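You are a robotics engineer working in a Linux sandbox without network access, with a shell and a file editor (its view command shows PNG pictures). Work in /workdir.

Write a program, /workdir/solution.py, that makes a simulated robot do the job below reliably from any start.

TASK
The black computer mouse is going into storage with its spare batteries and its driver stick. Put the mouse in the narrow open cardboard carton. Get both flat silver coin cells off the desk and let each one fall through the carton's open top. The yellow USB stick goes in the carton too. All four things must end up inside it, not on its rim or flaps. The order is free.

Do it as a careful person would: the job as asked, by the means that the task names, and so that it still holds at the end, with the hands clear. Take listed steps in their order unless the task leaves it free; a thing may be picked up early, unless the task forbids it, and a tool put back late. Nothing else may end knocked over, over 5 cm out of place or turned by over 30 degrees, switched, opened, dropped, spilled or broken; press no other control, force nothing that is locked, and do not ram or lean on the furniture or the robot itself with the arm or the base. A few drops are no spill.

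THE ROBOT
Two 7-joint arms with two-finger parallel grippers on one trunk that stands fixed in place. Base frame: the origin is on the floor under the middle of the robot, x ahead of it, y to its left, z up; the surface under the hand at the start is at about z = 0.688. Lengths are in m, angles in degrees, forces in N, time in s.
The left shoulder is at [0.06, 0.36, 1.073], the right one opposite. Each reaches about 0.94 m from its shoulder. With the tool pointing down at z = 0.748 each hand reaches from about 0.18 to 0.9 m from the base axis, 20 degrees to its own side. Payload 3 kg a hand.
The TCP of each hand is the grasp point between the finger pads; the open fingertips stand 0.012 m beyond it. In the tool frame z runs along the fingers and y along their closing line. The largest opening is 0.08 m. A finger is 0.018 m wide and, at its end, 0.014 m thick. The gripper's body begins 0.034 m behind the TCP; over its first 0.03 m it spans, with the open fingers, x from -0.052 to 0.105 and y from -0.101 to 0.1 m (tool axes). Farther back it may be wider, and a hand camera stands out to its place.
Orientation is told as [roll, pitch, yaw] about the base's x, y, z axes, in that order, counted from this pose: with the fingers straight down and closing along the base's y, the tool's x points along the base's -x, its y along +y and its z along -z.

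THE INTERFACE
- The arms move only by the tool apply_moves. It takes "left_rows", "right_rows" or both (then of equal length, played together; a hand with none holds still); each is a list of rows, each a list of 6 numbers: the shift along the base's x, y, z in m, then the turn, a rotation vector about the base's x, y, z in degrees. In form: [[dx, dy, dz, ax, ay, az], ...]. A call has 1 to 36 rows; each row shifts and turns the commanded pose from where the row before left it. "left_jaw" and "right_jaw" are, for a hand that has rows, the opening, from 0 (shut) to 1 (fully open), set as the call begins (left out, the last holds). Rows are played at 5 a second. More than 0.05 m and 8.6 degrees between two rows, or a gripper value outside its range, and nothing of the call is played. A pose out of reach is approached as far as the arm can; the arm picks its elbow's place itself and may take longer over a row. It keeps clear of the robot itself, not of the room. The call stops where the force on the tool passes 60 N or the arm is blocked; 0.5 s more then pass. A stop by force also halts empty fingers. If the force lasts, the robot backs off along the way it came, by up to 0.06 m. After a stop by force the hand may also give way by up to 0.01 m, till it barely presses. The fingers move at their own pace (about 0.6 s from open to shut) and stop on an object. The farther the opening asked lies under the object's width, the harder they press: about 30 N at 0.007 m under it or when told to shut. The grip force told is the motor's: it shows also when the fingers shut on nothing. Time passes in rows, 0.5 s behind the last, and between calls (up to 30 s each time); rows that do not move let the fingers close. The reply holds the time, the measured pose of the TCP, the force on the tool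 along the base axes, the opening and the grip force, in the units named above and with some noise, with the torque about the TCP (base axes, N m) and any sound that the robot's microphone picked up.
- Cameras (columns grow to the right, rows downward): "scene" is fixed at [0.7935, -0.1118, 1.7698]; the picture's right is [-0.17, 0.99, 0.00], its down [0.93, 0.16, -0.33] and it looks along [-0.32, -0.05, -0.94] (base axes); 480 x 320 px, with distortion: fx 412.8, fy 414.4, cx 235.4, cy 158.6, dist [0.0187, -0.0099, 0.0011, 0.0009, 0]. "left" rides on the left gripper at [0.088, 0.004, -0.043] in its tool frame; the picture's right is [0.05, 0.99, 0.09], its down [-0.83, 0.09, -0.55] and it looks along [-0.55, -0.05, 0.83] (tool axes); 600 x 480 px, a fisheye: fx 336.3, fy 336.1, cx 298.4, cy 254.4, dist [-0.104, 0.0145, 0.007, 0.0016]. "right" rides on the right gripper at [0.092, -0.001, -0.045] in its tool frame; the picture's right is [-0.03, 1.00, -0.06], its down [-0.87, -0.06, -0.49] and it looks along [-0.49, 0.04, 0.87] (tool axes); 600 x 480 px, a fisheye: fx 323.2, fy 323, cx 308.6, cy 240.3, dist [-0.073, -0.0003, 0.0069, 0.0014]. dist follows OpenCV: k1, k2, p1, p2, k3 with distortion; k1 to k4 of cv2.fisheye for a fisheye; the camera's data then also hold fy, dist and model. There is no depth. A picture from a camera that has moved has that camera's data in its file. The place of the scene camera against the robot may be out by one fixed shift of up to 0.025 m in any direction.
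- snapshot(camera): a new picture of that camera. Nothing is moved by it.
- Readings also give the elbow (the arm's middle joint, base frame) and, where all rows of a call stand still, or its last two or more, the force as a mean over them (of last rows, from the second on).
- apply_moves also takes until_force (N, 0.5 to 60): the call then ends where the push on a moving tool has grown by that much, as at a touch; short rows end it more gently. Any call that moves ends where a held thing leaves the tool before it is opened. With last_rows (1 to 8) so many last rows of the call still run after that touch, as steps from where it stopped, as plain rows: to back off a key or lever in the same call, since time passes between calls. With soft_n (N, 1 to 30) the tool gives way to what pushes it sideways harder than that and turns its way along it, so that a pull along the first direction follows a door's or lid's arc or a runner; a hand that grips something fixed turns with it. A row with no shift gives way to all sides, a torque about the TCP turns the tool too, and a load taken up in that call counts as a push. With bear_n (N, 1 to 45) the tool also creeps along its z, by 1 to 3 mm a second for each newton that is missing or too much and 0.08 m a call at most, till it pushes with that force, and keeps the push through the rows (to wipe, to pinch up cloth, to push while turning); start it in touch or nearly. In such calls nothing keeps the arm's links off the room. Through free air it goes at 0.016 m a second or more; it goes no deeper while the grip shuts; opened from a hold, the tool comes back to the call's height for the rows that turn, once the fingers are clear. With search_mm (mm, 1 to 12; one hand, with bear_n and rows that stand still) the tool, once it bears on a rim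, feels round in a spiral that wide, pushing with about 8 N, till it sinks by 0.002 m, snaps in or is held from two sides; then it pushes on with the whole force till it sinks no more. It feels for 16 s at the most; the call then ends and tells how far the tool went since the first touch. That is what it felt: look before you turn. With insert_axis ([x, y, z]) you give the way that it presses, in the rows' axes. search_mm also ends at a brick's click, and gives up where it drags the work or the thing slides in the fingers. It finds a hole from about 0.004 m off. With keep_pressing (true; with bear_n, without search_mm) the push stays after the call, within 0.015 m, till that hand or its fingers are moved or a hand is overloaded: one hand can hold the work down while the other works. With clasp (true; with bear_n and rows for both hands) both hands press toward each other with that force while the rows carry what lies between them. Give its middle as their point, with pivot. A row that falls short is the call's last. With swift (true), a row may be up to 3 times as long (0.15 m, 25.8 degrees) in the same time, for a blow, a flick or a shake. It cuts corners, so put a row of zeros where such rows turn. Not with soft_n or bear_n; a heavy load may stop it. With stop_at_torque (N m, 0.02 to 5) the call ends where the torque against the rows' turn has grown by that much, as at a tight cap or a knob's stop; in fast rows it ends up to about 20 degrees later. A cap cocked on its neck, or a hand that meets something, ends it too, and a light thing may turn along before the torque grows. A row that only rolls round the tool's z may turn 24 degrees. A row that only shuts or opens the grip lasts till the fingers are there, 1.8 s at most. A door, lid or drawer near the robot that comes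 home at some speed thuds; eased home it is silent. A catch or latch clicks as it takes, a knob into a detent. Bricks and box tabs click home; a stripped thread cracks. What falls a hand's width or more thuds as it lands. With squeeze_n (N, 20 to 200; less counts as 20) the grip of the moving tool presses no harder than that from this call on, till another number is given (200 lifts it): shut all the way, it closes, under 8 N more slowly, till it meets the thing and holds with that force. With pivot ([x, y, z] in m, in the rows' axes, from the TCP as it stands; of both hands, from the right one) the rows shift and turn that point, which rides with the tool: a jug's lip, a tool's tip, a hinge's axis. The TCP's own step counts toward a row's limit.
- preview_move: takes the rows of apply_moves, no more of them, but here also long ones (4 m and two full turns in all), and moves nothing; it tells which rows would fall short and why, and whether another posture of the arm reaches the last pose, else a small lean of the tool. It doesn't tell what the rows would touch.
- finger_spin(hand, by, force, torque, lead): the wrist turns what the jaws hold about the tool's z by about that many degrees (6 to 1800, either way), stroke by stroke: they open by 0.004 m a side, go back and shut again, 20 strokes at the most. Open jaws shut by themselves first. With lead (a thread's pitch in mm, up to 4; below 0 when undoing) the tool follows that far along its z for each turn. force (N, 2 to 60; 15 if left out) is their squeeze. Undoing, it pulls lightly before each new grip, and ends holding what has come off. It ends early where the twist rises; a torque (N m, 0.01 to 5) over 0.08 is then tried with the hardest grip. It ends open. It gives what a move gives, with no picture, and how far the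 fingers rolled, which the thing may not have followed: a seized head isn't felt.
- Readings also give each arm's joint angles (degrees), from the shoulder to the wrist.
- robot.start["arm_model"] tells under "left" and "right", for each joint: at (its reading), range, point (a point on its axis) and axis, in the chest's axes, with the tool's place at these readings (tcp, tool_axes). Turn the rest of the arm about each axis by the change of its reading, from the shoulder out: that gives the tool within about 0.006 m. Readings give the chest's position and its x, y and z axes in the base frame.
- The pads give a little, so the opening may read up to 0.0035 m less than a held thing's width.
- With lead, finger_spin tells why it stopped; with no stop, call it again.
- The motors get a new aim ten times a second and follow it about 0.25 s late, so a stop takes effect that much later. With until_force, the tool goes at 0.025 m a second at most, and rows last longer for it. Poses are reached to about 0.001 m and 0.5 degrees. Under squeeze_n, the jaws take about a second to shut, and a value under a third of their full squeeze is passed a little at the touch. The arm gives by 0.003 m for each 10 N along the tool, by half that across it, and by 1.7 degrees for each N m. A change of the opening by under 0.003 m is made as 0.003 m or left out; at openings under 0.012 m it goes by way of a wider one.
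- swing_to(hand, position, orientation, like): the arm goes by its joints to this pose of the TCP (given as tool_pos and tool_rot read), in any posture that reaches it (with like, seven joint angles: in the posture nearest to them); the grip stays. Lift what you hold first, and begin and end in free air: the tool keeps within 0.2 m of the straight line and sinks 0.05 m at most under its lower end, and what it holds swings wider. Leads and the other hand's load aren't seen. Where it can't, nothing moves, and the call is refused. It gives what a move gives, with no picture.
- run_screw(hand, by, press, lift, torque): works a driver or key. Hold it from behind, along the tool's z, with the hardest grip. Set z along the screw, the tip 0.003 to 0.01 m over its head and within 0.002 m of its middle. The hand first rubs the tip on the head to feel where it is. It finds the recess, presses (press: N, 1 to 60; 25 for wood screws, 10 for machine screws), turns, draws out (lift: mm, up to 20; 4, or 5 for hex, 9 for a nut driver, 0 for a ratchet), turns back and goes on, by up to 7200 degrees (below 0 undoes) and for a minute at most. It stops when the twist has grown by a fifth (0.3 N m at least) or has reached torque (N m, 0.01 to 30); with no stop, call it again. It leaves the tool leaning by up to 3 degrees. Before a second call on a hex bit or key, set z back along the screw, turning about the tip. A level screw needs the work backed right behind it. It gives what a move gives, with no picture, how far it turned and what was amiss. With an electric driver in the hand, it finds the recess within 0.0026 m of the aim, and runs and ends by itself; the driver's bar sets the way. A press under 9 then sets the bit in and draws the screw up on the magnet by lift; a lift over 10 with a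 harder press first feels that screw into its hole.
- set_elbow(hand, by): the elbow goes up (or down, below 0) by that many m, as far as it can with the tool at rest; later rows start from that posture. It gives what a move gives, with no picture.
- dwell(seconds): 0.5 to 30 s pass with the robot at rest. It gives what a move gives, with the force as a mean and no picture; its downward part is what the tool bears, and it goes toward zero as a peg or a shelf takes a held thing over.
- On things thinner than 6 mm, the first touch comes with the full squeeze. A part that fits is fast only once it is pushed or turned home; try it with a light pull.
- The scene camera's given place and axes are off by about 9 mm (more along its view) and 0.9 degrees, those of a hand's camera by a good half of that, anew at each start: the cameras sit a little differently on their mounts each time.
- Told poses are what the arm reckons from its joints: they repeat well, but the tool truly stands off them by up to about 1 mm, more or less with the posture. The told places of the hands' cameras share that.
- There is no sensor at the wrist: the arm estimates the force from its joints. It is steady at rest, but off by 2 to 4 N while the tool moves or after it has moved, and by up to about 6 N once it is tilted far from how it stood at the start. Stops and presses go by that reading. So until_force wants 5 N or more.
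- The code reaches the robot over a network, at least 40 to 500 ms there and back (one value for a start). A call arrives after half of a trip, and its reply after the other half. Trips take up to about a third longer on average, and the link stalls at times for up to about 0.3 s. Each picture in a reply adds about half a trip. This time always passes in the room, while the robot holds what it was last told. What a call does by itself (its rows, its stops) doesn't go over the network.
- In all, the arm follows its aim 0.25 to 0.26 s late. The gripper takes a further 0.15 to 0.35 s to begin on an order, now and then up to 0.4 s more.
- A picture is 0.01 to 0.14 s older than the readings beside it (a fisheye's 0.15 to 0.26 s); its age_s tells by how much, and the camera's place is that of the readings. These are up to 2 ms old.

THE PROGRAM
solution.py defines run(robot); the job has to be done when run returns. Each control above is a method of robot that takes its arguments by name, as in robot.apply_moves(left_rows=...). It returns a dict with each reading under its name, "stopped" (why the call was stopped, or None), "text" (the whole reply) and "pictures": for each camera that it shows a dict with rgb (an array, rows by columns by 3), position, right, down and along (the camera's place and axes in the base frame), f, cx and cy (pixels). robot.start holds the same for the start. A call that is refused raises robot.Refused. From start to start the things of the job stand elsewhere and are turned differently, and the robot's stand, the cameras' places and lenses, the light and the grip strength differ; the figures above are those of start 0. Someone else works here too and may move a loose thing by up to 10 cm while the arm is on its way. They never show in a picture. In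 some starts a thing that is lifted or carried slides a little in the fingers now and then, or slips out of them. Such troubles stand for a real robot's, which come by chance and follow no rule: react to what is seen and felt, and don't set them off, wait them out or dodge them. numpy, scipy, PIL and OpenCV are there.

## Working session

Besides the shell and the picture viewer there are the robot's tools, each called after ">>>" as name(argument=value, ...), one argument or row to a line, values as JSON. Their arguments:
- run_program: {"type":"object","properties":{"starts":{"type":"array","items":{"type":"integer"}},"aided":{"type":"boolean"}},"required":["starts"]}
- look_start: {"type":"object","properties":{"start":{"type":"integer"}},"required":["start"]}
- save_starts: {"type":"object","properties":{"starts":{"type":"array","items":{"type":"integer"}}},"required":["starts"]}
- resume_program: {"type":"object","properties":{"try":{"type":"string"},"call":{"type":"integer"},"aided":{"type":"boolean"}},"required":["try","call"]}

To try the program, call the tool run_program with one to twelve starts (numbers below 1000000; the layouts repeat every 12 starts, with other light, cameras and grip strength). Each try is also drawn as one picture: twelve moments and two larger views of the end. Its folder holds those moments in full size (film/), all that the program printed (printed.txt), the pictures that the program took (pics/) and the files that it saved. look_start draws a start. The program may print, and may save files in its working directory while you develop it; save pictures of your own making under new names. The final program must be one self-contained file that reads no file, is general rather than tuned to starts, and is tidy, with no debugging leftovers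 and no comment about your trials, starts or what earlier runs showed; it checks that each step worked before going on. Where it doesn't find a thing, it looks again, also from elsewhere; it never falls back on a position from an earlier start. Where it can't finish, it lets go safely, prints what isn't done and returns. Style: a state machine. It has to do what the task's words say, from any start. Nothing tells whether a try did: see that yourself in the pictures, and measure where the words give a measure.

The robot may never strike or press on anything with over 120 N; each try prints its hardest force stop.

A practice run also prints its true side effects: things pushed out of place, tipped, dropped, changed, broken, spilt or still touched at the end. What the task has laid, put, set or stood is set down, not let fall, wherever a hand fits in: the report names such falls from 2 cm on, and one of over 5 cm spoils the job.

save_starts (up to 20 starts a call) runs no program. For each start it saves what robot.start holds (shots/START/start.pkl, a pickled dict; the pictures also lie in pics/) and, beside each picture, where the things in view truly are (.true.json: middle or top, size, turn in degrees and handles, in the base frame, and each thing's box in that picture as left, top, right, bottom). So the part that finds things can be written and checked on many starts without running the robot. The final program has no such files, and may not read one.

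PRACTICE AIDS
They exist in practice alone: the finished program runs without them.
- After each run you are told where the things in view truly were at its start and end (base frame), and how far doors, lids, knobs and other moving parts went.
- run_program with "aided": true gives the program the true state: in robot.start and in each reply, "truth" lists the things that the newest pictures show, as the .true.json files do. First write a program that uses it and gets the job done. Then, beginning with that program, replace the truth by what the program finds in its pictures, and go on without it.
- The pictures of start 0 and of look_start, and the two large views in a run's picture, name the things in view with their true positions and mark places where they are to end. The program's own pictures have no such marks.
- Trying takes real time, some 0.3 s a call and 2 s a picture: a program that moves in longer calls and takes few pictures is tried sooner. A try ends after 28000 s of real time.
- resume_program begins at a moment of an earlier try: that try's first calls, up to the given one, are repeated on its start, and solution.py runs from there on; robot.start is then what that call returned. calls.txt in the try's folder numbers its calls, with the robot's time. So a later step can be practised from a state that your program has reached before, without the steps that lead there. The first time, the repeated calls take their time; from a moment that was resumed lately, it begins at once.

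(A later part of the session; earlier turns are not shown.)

```bash
cd /workdir && cat dev/src/28_find.py; cat dev/log.py dev/inject.py dev/ed.py dev/inj.sh dev/dev.sh dev/build.sh dev/sum.sh dev/lg.sh
```

```text
# ---------------------------------------------------------------- finding the loose things

def blend(views, grid, measure):
    """The mean of a measure over the views that show each grid point; near views count most."""
    total, weights = 0, 1e-6
    for view in views:
        rgb, seen = view.colours(grid)
        seen = cv2.erode(seen.astype(np.uint8), np.ones((5, 5), np.uint8))
        weight = (seen / ((grid - view.pose.p) ** 2).sum(2) ** 2).astype(np.float32)[..., None]
        total, weights = total + weight * np.atleast_3d(measure(rgb / view.white)), weights + weight
    return total / weights


def edge_field(rgb, faint=0.012):
    """Edge directions as doubled angles (cosine, sine), about 1 long at a clear edge; then lightness."""
    image = cv2.GaussianBlur(np.sqrt(rgb + 0.03), (0, 0), 1.0)
    along_x, along_y = np.gradient(image, axis=(0, 1))
    size = (along_x ** 2 + along_y ** 2).sum(2) + faint ** 2
    return np.dstack([(along_x ** 2 - along_y ** 2).sum(2) / size, (2 * along_x * along_y).sum(2) / size,
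                      image.mean(2)])


def yellowness(rgb):
    red, green, blue = cv2.split(cv2.GaussianBlur(rgb, (0, 0), 0.7))
    return (np.minimum(red, green) - blue - 0.3 * np.abs(red - green)) / ((red + green) / 2 + 0.15)


def outline_match(field, ring, cell):
    """How well the edges follow a closed level outline when it is centred on each grid point."""
    reach = int(np.abs(ring).max() / cell) + 2
    tangent = unit(np.roll(ring, -1, 0) - np.roll(ring, 1, 0))
    kernel = np.zeros((2 * reach + 1, 2 * reach + 1, 2), np.float32)
    doubled = np.c_[tangent[:, 1] ** 2 - tangent[:, 0] ** 2, -2 * tangent[:, 0] * tangent[:, 1]]
    np.add.at(kernel, tuple(np.round(ring[:, :2] / cell + reach).astype(int).T), doubled / len(ring))
    return sum(cv2.filter2D(field[..., k], -1, kernel[..., k], borderType=cv2.BORDER_CONSTANT) for k in (0, 1))


def peaks(score, spacing, least):
    """Indices of the local maxima over a threshold, best first."""
    found = np.argwhere((score == ndimage.maximum_filter(score, spacing)) & (score > least))
    return [tuple(index) for index in found[np.argsort(-score[tuple(found.T)])]]


def changed_places(views, earlier, grid):
    """Places where a palm-sized patch looks different than it did from the same viewpoints, the clearest first."""
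    total, count, near = 0, 0, np.ones((5, 5), np.uint8)
    for view in views:
        twin = min(earlier, key=lambda other: np.linalg.norm(other.pose.p - view.pose.p))
        (now, seen_now), (then, seen_then) = view.colours(grid), twin.colours(grid)
        now, then = (np.log(cv2.GaussianBlur(rgb.mean(2), (0, 0), 1.2) + 0.006)
                     for rgb in (now / view.white, then / twin.white))
        seen = cv2.erode((seen_now & seen_then).astype(np.uint8), near)
        change = np.maximum(now - cv2.dilate(then, near), cv2.erode(then, near) - now)
        total, count = total + seen * np.clip(change / 0.3, 0, 1), count + seen
    return [grid[index] for index in peaks(cv2.GaussianBlur(total / np.maximum(count, 3), (0, 0), 9), 20, 0.55)]


class LooseThing(Shape):
    """Something to be packed. Each kind has its way to be found in pictures and to be sighted from close by."""

    @classmethod
    def find_faint(cls, views, centre, half, desk, scale):
        """Looks harder, where one is known to lie."""
        return cls.find(views, centre, half, desk, scale)


class Cell(LooseThing):
    """A coin cell lying flat."""

    NAME, WIDTH, HEIGHT = "coin cell", 0.0187, 0.0028
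    FROM_AFAR, FROM_CLOSE, IF_EXPECTED = 0.55, 0.72, 0.57       # the least scores that count as a sighting
    GRIP_RANGE = (0.0145, 0.021)
    SEARCH_AREA = ([0.6, 0.1], 0.5)
    RING = np.array([level(a) for a in range(0, 360, 3)]) * WIDTH / 2
    SKIN = np.vstack([RING[::10], RING[::10] + HEIGHT * Z])

    @classmethod
    def find_rims(cls, views, centre, half, desk, scale):
        """Round edges of the right size at the desk's level, each with a score."""
        grid = plane_grid(centre, half, 0.001, desk + 0.002)
        field = blend(views, grid, edge_field)
        score = np.max([outline_match(field, cls.RING * scale * k, 0.001) for k in (0.95, 1.03)], 0)
        score = cv2.GaussianBlur(score, (0, 0), 0.7)
        return [(cls(Pose(grid[index]).at_height(desk), scale), float(score[index]))
                for index in peaks(score, 15, 0.5)]

    @classmethod
    def find(cls, views, centre, half, desk, scale):
        """Those of the rims that enclose a light and fairly plain face."""
        found = []
        for cell, score in cls.find_rims(views, centre, half, desk, scale):
            face = blend(views, plane_grid(cell.pose.p, 0.012, 0.001, desk + 0.002), edge_field)
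            inner_edges = outline_match(face, 0.55 * cls.RING * scale, 0.001)[12, 12]
            if inner_edges < score - 0.12 and face[8:17, 8:17, 2].mean() > 0.36:
                found.append((cell, score))
        return found

    def sighted(self, view):
        """The cell as a close view shows it, or None if it is gone."""
        found = self.find_rims([view], self.pose.p, 0.022, self.pose.p[2], self.scale)
        return found[0][0] if found else None


class Stick(LooseThing):
    """The USB stick: x runs along it from the middle of its yellow body; its plug may be at either end."""

    NAME, LENGTH, WIDTH, HEIGHT = "USB stick", 0.0375, 0.0167, 0.0075
    FROM_AFAR, FROM_CLOSE, IF_EXPECTED = 0.4, 0.58, 0.35
    GRIP_RANGE = (0.004, 0.056)
    SEARCH_AREA = ([0.6, 0.1], 0.5)
    BODY = box_edges((-LENGTH / 2, -WIDTH / 2, 0), (LENGTH / 2, WIDTH / 2, HEIGHT))
    SKIN = np.vstack([BODY, box_edges((-0.031, -0.006, 0.001), (0.031, 0.006, 0.006))])

    @classmethod
    def find(cls, views, centre, half, desk, scale):
        """Yellow rectangles of the right size at the desk's level, each with a score."""
        grid = plane_grid(centre, half, 0.001, desk + 0.6 * cls.HEIGHT * scale)
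        value = blend(views, grid, yellowness)[..., 0]
        strongest = cv2.dilate(value, np.ones((13, 13), np.uint8))
        yellow = ((value > 0.55 * strongest) & (strongest > 0.25)).astype(np.uint8)
        yellow = cv2.morphologyEx(yellow, cv2.MORPH_CLOSE, np.ones((7, 7), np.uint8))
        size, found = np.array([cls.LENGTH, cls.WIDTH]) * scale + 0.002, []
        for contour in cv2.findContours(yellow, cv2.RETR_EXTERNAL, cv2.CHAIN_APPROX_SIMPLE)[0]:
            corners = grid[0, 0, :2] + 0.001 * cv2.boxPoints(cv2.minAreaRect(contour))[:, ::-1]
            short, long = sorted(np.diff(corners[:3], axis=0), key=np.linalg.norm)
            sides = np.linalg.norm([long, short], axis=1)
            filled = 1e-6 * cv2.contourArea(cv2.convexHull(contour)) / (sides.prod() + 1e-6)
            score = float(filled - np.linalg.norm(sides - size) / 0.025)
            found.append((cls(Pose([*corners.mean(0), desk], turn(Z, heading(long))), scale), score))
        return found

    def sighted(self, view):
        """The stick if a close view shows yellow all along both of its sides, or None."""
        middle = np.array([0, 0, self.HEIGHT / 2])
        rgb, seen = view.colours(self.place(middle + 0.75 * (self.BODY - middle)).reshape(9, 4, 3))
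        yellow = yellowness(rgb / view.white) > 0.15
        log("   stick yellow", round((yellow & seen).sum() / max(seen.sum(), 1), 2), seen.sum())
        return self if (yellow & seen).sum() >= 0.5 * seen.sum() else None


class Mouse(LooseThing):
    """A dome on a flat sole: x runs to its nose, z up from the sole."""

    NAME, PLAIN_BLACK = "mouse", True
    BUTTONS = (0.018, 0.05)     # where they begin and end; their sides are the only upright faces to grip
    FROM_AFAR, FROM_CLOSE, IF_EXPECTED = 0.49, 0.52, 0.37
    GRIP_RANGE = (0.045, 0.067)
    SEARCH_AREA = ([0.6, -0.15], 0.7)
    # how it may lie, and how loosely that fixes its pose: on its sole, on its back, on top of something
    RESTS = ((Pose(), 0), (Pose(0.034 * Z, turn(Y, 11) @ turn(X, 180)), 0.3), (Pose(0.02 * Z), 1))
    # x, half width and height of its cross sections
    SECTIONS = np.array([(-55, 1.5, 5), (-47, 20, 21), (-42, 26, 28), (-37, 30, 32), (-29, 33.7, 35.5),
                         (-20, 35, 37), (-8, 34.3, 36), (4, 32.3, 33.5), (22, 29, 28), (38, 25.6, 22),
                         (46, 21, 18), (55, 1.5, 4)]) / 1000
    SKIN = np.array(
        [(x, y * np.cos(a), z * np.sin(a)) for x, y, z in SECTIONS for a in np.linspace(0, np.pi, 17)]
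        + [(x, y, z) for x, z in ((0.018, 0.029), (0.05, 0.019), (0.05, 0.016)) for y in (-0.0255, 0.0255)])

    def outline(self, view):
        return self.silhouette(self.own(view.pose.p), 40)

    @classmethod
    def silhouette(cls, eye, count):
        """Short pieces clockwise along the contour that the eye sees, all in the mouse's own frame."""
        rays = cls.SKIN - eye
        ahead = unit(rays.mean(0))
        across = np.linalg.svd(ahead[None])[2][1]
        flat = rays @ np.c_[across, np.cross(ahead, across)] / np.maximum(rays @ ahead, 0.005)[:, None]
        ring = cls.SKIN[ConvexHull(flat).vertices]
        ring = np.vstack([ring, ring[:1]])
        length = np.r_[0, np.cumsum(np.linalg.norm(np.diff(ring, axis=0), axis=1))]
        stops = (np.linspace(0, length[-1], count, endpoint=False) + [[-0.004], [0], [0.004]]) % length[-1]
        before, here, after = np.stack([np.interp(stops, length, column) for column in ring.T], 2)
        return np.stack([here - (after - before) / 2, here + (after - before) / 2], 1)

    def blemish(self, views):
        """How far the pictures' colours within its outline are from plain black."""
        marks = []
        for view in views:
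            ring = self.outline(view).mean(1)
            rgb, seen = view.colours(self.place(np.linspace(ring.mean(0), ring, 21)[4:18]))
            shade = np.sqrt(rgb / view.white + 0.03)
            if seen.all(0).any():
                marks.append(np.mean((4 * np.abs(np.diff(shade, 2, axis=0)) + np.maximum(shade[1:-1] - 0.6, 0))[:, seen.all(0)]))
        return float(np.mean(marks)) if marks else 1.0

    @classmethod
    def find(cls, views, centre, half, desk, scale):
        """Plain black domes of the right outline, each with a score; unusual ways of lying are tried last."""
        found = []
        for rest, looseness in cls.RESTS:
            found += cls.find_resting(views, centre, half, Pose(desk * Z + scale * rest.p, rest.R), looseness, scale)
            if any(score > 0.62 for _, score in found):
                break
        return found

    @classmethod
    def find_resting(cls, views, centre, half, rest, looseness, scale):
        """Those that have about the height and the tilt of the resting pose."""
        cell, headings, scores = 0.0025, range(0, 360, 10), []
        grid = plane_grid(centre, half, cell, rest.out(0.004 * Z)[2] + 0.002)
        field = cv2.GaussianBlur(blend(views, grid, lambda rgb: edge_field(rgb, 0.025)), (0, 0), 0.8)
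        busy = 0.5 * np.hypot(field[..., 0], field[..., 1]) + np.maximum(field[..., 2] - 0.5, 0)
        for yaw in headings:
            ring = cls.silhouette(10 * Z, 160).mean(1) @ turn(Z, yaw).T * scale
            inside = cv2.fillConvexPoly(np.zeros((61, 61), np.float32),
                                        np.round(30 + 0.8 * ring[:, 1::-1] / cell).astype(np.int32), 1)
            scores.append(outline_match(field, ring, cell) - cv2.filter2D(busy, -1, inside / inside.sum()))
        for index in peaks(np.max(scores, 0), 15, 0.03)[:8]:
            place, yaw = grid[index], headings[int(np.argmax([score[index] for score in scores]))]
            near = sorted((v for v in views if v.sees(place)), key=lambda v: np.linalg.norm(v.pose.p - place))[:4]
            guesses = [cls(Pose(place * [1, 1, 0], turn(Z, yaw + flip)) @ rest, scale) for flip in (0, 180)]
            best, support = cls.best_fit(guesses, near, looseness, (8, 5, 3, 2))
            yield best, support - 0.5 * best.blemish(near)

    @classmethod
    def find_faint(cls, views, centre, half, desk, scale):
        """Tries every heading and place in a small square, for a mouse whose outline is partly lost in shadow."""
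        shifts = plane_grid((0, 0), half, 0.003, 0).reshape(-1, 3)
        fields = [cv2.GaussianBlur(edge_field(view.lifted / view.white, 0.008)[..., :2], (0, 0), 0.8)
                  * view.valid[..., None] for view in views]
        for rest, looseness in cls.RESTS:
            rated = []
            for yaw in range(0, 360, 10):
                mouse, score = cls(Pose([*centre[:2], desk] + scale * rest.p, turn(Z, yaw) @ rest.R), scale), 0
                for view, field in zip(views, fields):
                    pieces = mouse.place(mouse.outline(view))
                    u, v = unit(np.diff(view.project(pieces), axis=1)[:, 0]).T
                    edges = bilinear(field, view.project(pieces.mean(1) + shifts[:, None]))
                    score = score + (edges * np.c_[u * u - v * v, -2 * u * v]).sum((1, 2))
                rated.append((score.max(), mouse.carried(Pose(shifts[score.argmax()]))))
            rated.sort(key=lambda pair: -pair[0])
            yield cls.best_fit([mouse for _, mouse in rated[:4]], views, looseness, (3, 2))

    @staticmethod
    def best_fit(guesses, views, looseness, reaches):
        """The best of the guesses once they are fitted, and its support less a charge for a loosely fixed pose."""
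        sigma = [0.008, 0.008, 0.0005 + 0.008 * looseness, *[0.002 + 0.15 * looseness] * 2, 0.15, 0.01]
        best = max((fit_shape(guess, views, sigma, reaches) for guess in guesses), key=lambda fit: edge_support(fit, views))
        return best, edge_support(best, views) - 0.04 * looseness

    def sighted(self, view):
        """The mouse as a close view shows it, or None if it is gone."""
        sigma = [0.004, 0.004, 0.0005, 0.002, 0.002, 0.05, 0.002]
        fit = max((fit_shape(self, [view], sigma, reaches) for reaches in ((14, 9, 5, 3), (5, 3))),
                  key=lambda fit: edge_support(fit, [view]))
        log("   track", fit.pose.p, round(heading(fit.pose.R[:, 0]), 1), round(edge_support(fit, [view]), 2), round(fit.blemish([view]), 2))
        return fit if edge_support(fit, [view]) > 0.4 else None



# ======== dev logging
import pickle, time, traceback
np.set_printoptions(precision=4,suppress=True,linewidth=250)
LOG=[]; SHOTS=[]; LAST={}; TRUE={}
NAMES={'mouse':'M','open game pad carton':'K','old coin cell':'O','coin cell':'C','usb stick':'U'}
_print=print
def log(*a): LOG.append('%6.1f #%d '%(LAST.get('time',0),LAST.get('n',0))+' '.join(str(x) for x in a))
def print(*a): log('PRINT',*a); _print(*a)
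def rp(p): return '%s%s'%(np.round(p.p,3).tolist(),np.round(Rotation.from_matrix(p.R@TOOL_DOWN).as_euler('xyz',degrees=True)).astype(int).tolist())
class Spy:
    def __init__(s,r): s._r=r; s.start=r.start; s.Refused=r.Refused; LAST.update({k:v for k,v in r.start.items() if k not in('pictures','truth','arm_model')}); LAST['n']=0; s._truth(r.start); [SHOTS.append((h,r.start['pictures'][h],dict(LAST),r.start.get('truth'))) for h in HANDS]
    def _truth(s,r):
        for t in r.get('truth') or []:
            if t['name'] in NAMES:
                c=np.array(t['centre']); rel=[c]+[Pose(LAST[h+'_tool_pos'],Rotation.from_euler('xyz',LAST[h+'_tool_rot'],degrees=True).as_matrix()@TOOL_DOWN).into(c) for h in HANDS]
                o=TRUE.get(t['name']); TRUE[t['name']]=rel
                near=[i for i in (1,2) if np.linalg.norm(rel[i])<.07]
                if o is None or min(np.abs(o[i]-rel[i]).max() for i in [0]+near)>.0016: log('   TRUE',NAMES[t['name']],t['centre'],t['yaw'],t['tilt'],*[(HANDS[i-1],np.round(o[i]*1e3) if o else '',np.round(rel[i]*1e3)) for i in near])
    def __getattr__(s,n):
        def f(**k):
            LAST['n']+=1
            try: r=getattr(s._r,n)(**k)
            except s.Refused as e:
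                LAST['n']-=1; log('  REFUSED',n,str(e)[:50],np.round(k.get('like',0)),LAST.get(k.get('hand','left')+'_joint angles')); raise
            if n=='snapshot':
                SHOTS.append((k['camera'],r['pictures'][k['camera']],dict(LAST),r.get('truth'))); log('  snap',len(SHOTS)-1,k['camera']); s._truth(r)
            else:
                LAST.update({a:v for a,v in r.items() if a not in('pictures','truth')})
                h=k.get('hand') or ('left' if 'left_rows' in k else 'right')
                heard=[l for l in r['text'].split('\n') if 'heard' in l]
                if n!='dwell' or heard or r['stopped']:
                    log(' ',n[:5],h[0],r[h+'_tool_pos'],np.round(r[h+'_tool_rot']).astype(int).tolist(),'w',r[h+'_width'],'F',r[h+'_wrist_force'],(r['stopped'] or '')[:90],heard or '')
                s._truth(r)
            return r
        return f
def _wrap(cls,name,show):
    g=getattr(cls,name)
    def f(*a,**k):
        if name.startswith('do_'): log('==',name)
        t=time.process_time(); r=g(*a,**k)
        if show: log('   >',name,show(r,*a),'%.1fs'%(time.process_time()-t))
        return r
    setattr(cls,name,f)
for n in dir(Job):
    if n.startswith('do_'): _wrap(Job,n,None)
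for cls in [c for c in list(globals().values()) if isinstance(c,type) and c.__name__ in('Job','Scene','Workplace')]:
    if hasattr(cls,'find'): _wrap(cls,'find',lambda r,s,kind,*a:(kind.__self__.NAME+kind.__name__[4:],[(np.round(t.pose.p[:2],4).tolist(),round(heading(t.pose.R[:,0])),round(float(sc),2)) for t,sc in sorted(r,key=lambda x:-x[1])[:4]]))
    if hasattr(cls,'plan'): _wrap(cls,'plan',lambda r,*a:(round(r.cost),rp(r.poses[-1]),r.opening and round(r.opening,3),np.round(r.posture).astype(int).tolist()))
def run(robot):
    job=None
    try:
        job=Job(Spy(robot)); job.run()
    finally:
        sc=getattr(job,'place',job)
        if sc is not None and sc.carton is not None: log('desk',sc.desk,'carton',sc.carton.place([0,0.0047,0.0965]),heading(sc.carton.pose.R[:,0]),sc.carton.scale,'cpu',time.process_time())
        open('log.txt','w').write('\n'.join(LOG)+'\n'); pickle.dump(SHOTS,open('shots.pkl','wb'))
        if sc is not None and sc.carton is not None: pickle.dump(dict(mount=sc.survey.mount,desk=sc.desk,carton=(sc.carton.pose.p,sc.carton.pose.R,sc.carton.scale),clutter=sc.clutter,tall=sc.tall_clutter),open('state.pkl','wb'))

# ======== dev fault injection
PLAN=PLAN_HERE
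RNG=[]
def rng():
    if not RNG: RNG.append(np.random.default_rng(int(SHOTS[0][1]['rgb'].sum())%99991))
    return RNG[0]
def drop(h):
    log('INJECT drop'); h.robot.apply_moves(**{h.name+'_rows':[[0]*6]*5,h.name+'_jaw':1.0}); h.set_opening(0)
_back=Hand.back_out
def back_out(h):
    if isinstance(h.load,Mouse) and PLAN and h.way_back:
        nose=h.load.pose.R[2,0]<-.8
        if PLAN[0]=='lift' and not nose:
            PLAN.pop(0); h.move(h.way_back[1],.08); h.move(h.pose.shifted(rng().uniform(.03,.15)*Z),.1); drop(h)
        elif PLAN[0]=='taker' and nose:
            PLAN.pop(0); h.move(h.way_back[1],.08); h.move(h.pose.shifted(rng().uniform(.0,.08)*Z),.1); drop(h)
        elif PLAN[0]=='over' and nose:
            PLAN.pop(0); h.move(h.way_back[1],.08); R=h.pose.R
            if h.load.carried(h.pose).pose.R[2,2]>0: h.move(Pose(h.pose.p+.09*R[:,2]*[1,1,0],R@turn(Y,80)),.1)
            drop(h)
    _back(h)
Hand.back_out=back_out
def _shift(name):
    g=getattr(Job,'do_'+name)
    def f(job):
        if PLAN and PLAN[0]=='carton_'+name:
            PLAN.pop(0); c=job.place.carton; d=rng().uniform(.03,.1)*level(rng().uniform(-100,100)); log('INJECT carton',d)
            job.place.carton=Carton(Pose(c.pose.p+d,turn(Z,rng().uniform(-20,20))@c.pose.R),c.scale)
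        return g(job)
    setattr(Job,'do_'+name,f)
_shift('pick'); _shift('release')
def sub(path, old, new):
    s=open(path).read(); assert s.count(old)==1,(path,old,s.count(old)); open(path,'w').write(s.replace(old,new,1))
def cut(path, a, b, new):
    s=open(path).read(); i=s.index(a); j=s.index(b,i) if b else len(s); open(path,'w').write(s[:i]+new+s[j:])
HEAD,BODY,CAM,CAR,FIND,ROOM,HAND,PLACE,JOB=['/workdir/dev/src/'+n+'.py' for n in '00_head 05_body 10_camera 20_carton 28_find 30_room 40_hand 45_place 50_job'.split()]
cd /workdir; sh dev/dev.sh; sed "s/PLAN_HERE/$1/" dev/inject.py >> solution.py
cd /workdir/dev; cat src/*.py > sol.py; cat sol.py log.py > ../solution.py
cd /workdir/dev; cat src/*.py > sol.py
# key lines of runs
for r in "$@"; do echo "== $r"; grep "PRINT\|plan\|REFUS\|support\|refit\|track\|located\|inside\|yellow\|TRUE [KM]" /workdir/runs/$r/log.txt | sed -e "s/array//g" -e 's/  */ /g' -e 's/np.float64//' -e 's/^ *[0-9.]* //' | cut -c1-125; done
# lg.sh run from to : log lines of calls from..to
awk -v a=$2 -v b=$3 '{n=substr($2,2)+0; if(n>=a&&n<=b)print}' /workdir/runs/$1/log.txt | grep -v "snap\|== do_ch" | sed -e "s/array//g" -e 's/  */ /g' -e 's/stopped in row/SR/' -e 's/np.float64//' | cut -c1-${4:-150}
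```

```bash
cd /workdir && sed -n 95,200p dev/src/20_carton.py; cat dev/data.py dev/brief.py; ls runs | tail -20
```

```text
    def own(self, points):
        return self.pose.into(points) / self.scale

    def carried(self, frame):
        """The same shape with its pose taken from within the frame to the outside."""
        return type(self)(frame @ self.pose, self.scale)

    @property
    def points(self):
        return self.place(self.SKIN)


# ---------------------------------------------------------------- the carton

class Carton(Shape):
    """An open box: x runs along it, the lid stands up at +y, a small flap leans in at each end."""

    HALF_LENGTH, HALF_WIDTH, RIM = 0.069, 0.0343, 0.113
    FLAP = (0.048, 0.028, 0.1375)       # top corner of an end flap
    LID = (0.069, 0.0432, 0.178)        # top corner of the lid
    TUCK = (0.051, 0.033, 0.192)        # top corner of the lid's tongue

    @classmethod
    def sheets(cls):
        """The card as parallelograms, each a corner and two sides."""
        a, b, h = cls.HALF_LENGTH, cls.HALF_WIDTH, cls.RIM
        (fx, fy, fz), (_, ly, lz), (tx, ty, tz) = cls.FLAP, cls.LID, cls.TUCK
        sheets = [[(-a, b, h), (2 * a, 0, 0), (0, ly - b, lz - h)],
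                  [(-tx, ly, lz), (2 * tx, 0, 0), (0, ty - ly, tz - lz)]]
        for side in (-1, 1):
            sheets += [[(-a, side * b, 0), (2 * a, 0, 0), (0, 0, h)],
                       [(side * a, -b, 0), (0, 2 * b, 0), (0, 0, h)],
                       [(side * a, -fy, h), (0, 2 * fy, 0), (side * (fx - a), 0, fz - h)]]
        return np.array(sheets, float)

    @classmethod
    def edges(cls):
        """The free edges and folds of the card, cut into short pieces."""
        lines = {}
        for number, (o, u, v) in enumerate(cls.sheets()):
            sides = [(o + v, o + u + v), (o, o + v), (o + u, o + u + v)] + ([(o, o + u)] if number != 1 else [])
            lines.update({tuple(np.round(p + q, 4)): (p, q) for p, q in sides})
        pieces = []
        for p, q in lines.values():
            stops = np.linspace(p, q, 1 + max(1, round(np.linalg.norm(q - p) / 0.024)))
            pieces += zip(stops[:-1], stops[1:])
        return np.array(pieces)

    @classmethod
    def hides_own(cls, eye, points):
        """Whether card lies between the eye and each point, all in the carton's own frame."""
        o, u, v = cls.sheets().transpose(1, 0, 2)
        to_sheet = np.linalg.inv(np.stack([u, v, unit(np.cross(u, v))], 2))
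        near = np.einsum("sij,nsj->nsi", to_sheet, points[:, None] - o)
        far = np.einsum("sij,sj->si", to_sheet, eye - o)
        crosses = (near[..., 2] * far[:, 2] < 0) & (np.abs(near[..., 2]) > 0.001)
        share = near[..., 2:] / np.where(crosses, near[..., 2] - far[:, 2], 1)[..., None]
        at = (near + share * (far - near))[..., :2]
        return (crosses & (np.abs(at - 0.5) < 0.51).all(2)).any(1)

    def outline(self, view):
        return CARTON_EDGES[~self.hides_own(self.own(view.pose.p), CARTON_EDGES.mean(1))]

    def surface(self, spacing):
        points = []
        for o, u, v in self.sheets():
            i, j = (np.linspace(0, 1, 2 + int(np.linalg.norm(side) / spacing)) for side in (u, v))
            points.append((o + i[:, None, None] * u + j[:, None] * v).reshape(-1, 3))
        return self.place(np.vstack(points))

    def covers(self, points, margin=0.0):
        """Whether points lie over the carton's footprint."""
        half = np.array([self.HALF_LENGTH, self.HALF_WIDTH]) * self.scale + margin
        return (np.abs(self.pose.into(points)[..., :2]) < half).all(-1)

    def outward(self, point):
        """The outward normal of the wall that faces a point."""
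        local = self.own(point)[:2]
        axis = np.argmax(np.abs(local) - (self.HALF_LENGTH, self.HALF_WIDTH))
        return self.pose.R[:, axis] * (1 if local[axis] > 0 else -1)

    @property
    def points(self):
        return self.place(CARTON_EDGES.reshape(-1, 3))

    @property
    def screen(self):
        """Points whose hull hides the carton in a picture, but not what lies right at its foot."""
        points = CARTON_EDGES.reshape(-1, 3)
        return self.place(points * np.where(points[:, 2:] < 0.8 * self.RIM, [0.92, 0.84, 1], 1))

    @property
    def top(self):
        return self.pose.p[2] + self.TUCK[2] * self.scale + 0.003


CARTON_EDGES = Carton.edges()


def straight_edge_maps(view, z, directions):
    """The view from straight above: for each direction, where a long light edge runs that way."""
    drop = view.pose.p[2] - z
    cell = drop / 260
    grid = plane_grid(view.pose.p + 0.5 * drop * view.pose.R[:, 2], 1.6 * drop, cell, z)
    rgb, seen = view.colours(grid)
    seen = cv2.erode(seen.astype(np.uint8), np.ones((7, 7), np.uint8))
import pickle,sys,time,glob,os
sys.path.insert(0,'/workdir/dev')
import sol
sol.log=lambda *a:None
from sol import *
from mont import mont
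np.set_printoptions(precision=4,suppress=True,linewidth=200)
def toolpose(r,h): return Pose(r[h+'_tool_pos'],Rotation.from_euler('xyz',r[h+'_tool_rot'],degrees=True).as_matrix()@TOOL_DOWN)
def load(s):
    sh=pickle.load(open(f'/workdir/runs/004_start{s}/shots.pkl','rb'))
    return [View(h,p,toolpose(r,h),r[h+'_width']) for h,p,r,t in sh],{t['name']:t for x in sh for t in x[3]}
def cached(s):
    S,V,T=pickle.load(open(f'/workdir/dev/cache/{s}.pkl','rb'))
    for v in V: v.white=v._white()
    return S,V,T
def carton_err(c,T):
    t=T['open game pad carton']; ctr=c.place([0,0.0047,0.0965])
    return np.round((ctr-t['centre'])*1e3,1),round(wrap(heading(c.pose.R[:,0])-t['yaw']),1),round(c.scale-t['size'][2]/.193,3),round(np.degrees(np.arccos(c.pose.R[2,2])),1),t['tilt']
def draw(v,shape,k=2,pad=20,size=None):
    im=cv2.resize(v.rgb[:,:,::-1],None,fx=k,fy=k,interpolation=cv2.INTER_CUBIC)
    uv=(v.project(shape.place(shape.outline(v)))+.5)*k-.5
    for a,b in uv: cv2.line(im,tuple(np.round((a*.7+b*.3)*8).astype(int)),tuple(np.round((a*.3+b*.7)*8).astype(int)),(0,255,0),1,cv2.LINE_AA,3)
    lo=np.clip(uv.reshape(-1,2).min(0)-pad,0,[im.shape[1]-20,im.shape[0]-20]).astype(int); hi=np.maximum((uv.reshape(-1,2).max(0)+pad).astype(int),lo+20)
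    im=im[lo[1]:hi[1],lo[0]:hi[0]]
    if size: f=size/max(im.shape[:2]); im=cv2.resize(im,None,fx=f,fy=f,interpolation=cv2.INTER_AREA)
    return im
def runviews(run,S=None):
    sh=pickle.load(open(f'/workdir/runs/{run}/shots.pkl','rb')); out=[]
    for h,p,r,t in sh:
        if h=='scene': out.append(None); continue
        v=View(h,p,toolpose(r,h),r[h+'_width']); v.r=r; v.T={x['name']:x for x in t or []}
        out.append(S.correct(v) if S else v)
    return out
def gam(im,g=.55): return ((im/255.)**g*255).astype(np.uint8)
def true_mouse(t): return Mouse(Pose(np.r_[t['centre'][:2],t['foot_top_z'][0]],turn(Z,t['yaw']+90)),t['size'][1]/.11)
def kin(s):
    st=pickle.load(open(f'/workdir/shots/{s}/start.pkl','rb'))
    return {h:Kinematics(st['arm_model'][h],Pose(st['chest position'],np.transpose(st['chest axes']))) for h in HANDS}

def true_carton(t):
    sc=t['size'][0]/.139; R=turn(Z,t['yaw'])
    return Carton(Pose(np.r_[t['centre'][:2],t['foot_top_z'][0]]-R[:,1]*.0047*sc,R),sc*1.005)

def runstate(run):
    st=pickle.load(open(f'/workdir/runs/{run}/state.pkl','rb')); S=Survey(); S.mount=st['mount']
    st['carton']=Carton(Pose(*st['carton'][:2]),st['carton'][2]); return st,runviews(run,S)
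def crop(v,pts,size=300,pad=10,g=.6):
    uv=v.project(pts); lo=np.clip(uv.min(0)-pad,0,[580,460]).astype(int); hi=np.maximum((uv.max(0)+pad).astype(int),lo+20)
    im=gam(v.rgb[lo[1]:hi[1],lo[0]:hi[0],::-1],g); f=size/max(im.shape[:2]); return cv2.resize(im,None,fx=f,fy=f,interpolation=cv2.INTER_CUBIC)
def true_small(t,s,desk):
    if 'cell' in t['name']: return Cell(Pose(np.r_[t['centre'][:2],desk]),s)
    R=turn(Z,t['yaw']+90); return Stick(Pose(np.r_[t['centre'][:2],desk]+R[:,0]*.0065*s,R),s)

def offline_place(run):
    st,V=runstate(run); s=int(run.split('start')[1])
    class R: start=pickle.load(open(f'/workdir/shots/{s%12}/start.pkl','rb')); Refused=KeyError
    W=Workplace(R); W.survey=Survey(); W.desk=st['desk']
    for v in V[:10]: W.survey.add(v,W.desk)
    W.survey.adjust(); W.carton=st['carton']; W.clutter=st['clutter']; W.tall_clutter=st['tall']; W.furniture=monitor_points(W.survey.views,W.desk,W.carton.scale)
    return W,V
# brief.py RUN... : one short block per run
import sys,re,numpy as np
for run in sys.argv[1:]:
    L=open(f'/workdir/runs/{run}/log.txt').read().split('\n')
    num=lambda s:[float(x) for x in re.findall(r'-?\d+\.?\d*',s)]
    sup=[(np.mean(num(l.split('support')[1]) or [9]),l.split()[1]) for l in L if 'carton support' in l]
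    F=sorted([(round(np.linalg.norm(num(l.split(' F ')[1].split(']')[0]))),l.split()[1],l.split()[2]) for l in L if ' F [' in l and 'stopped in row' not in l],reverse=True)[:2]
    print(*[str(x).replace("np.float64","").replace(" ","").replace("\x27","") for x in (run,'sup',[(round(a,2),b) for a,b in sorted(sup)[:2]],'F',F,'plans',[int(num(l.split('plan')[1])[0]) for l in L if '> plan' in l],'in',[num(l.split('inside')[1])[:3] for l in L if ' inside ' in l],'refit',[l.split()[-2] for l in L if 'refit' in l],'search',sum('do_search' in l for l in L),'ref',sum('REFUSED' in l for l in L))])
020_start27
020_start28
020_start29
020_start7
021_start36
021_start37
021_start38
021_start39
021_start40
021_start41
021_start42
021_start43
021_start44
021_start45
021_start46
021_start47
022_start27
022_start28
022_start7
023_start7
```

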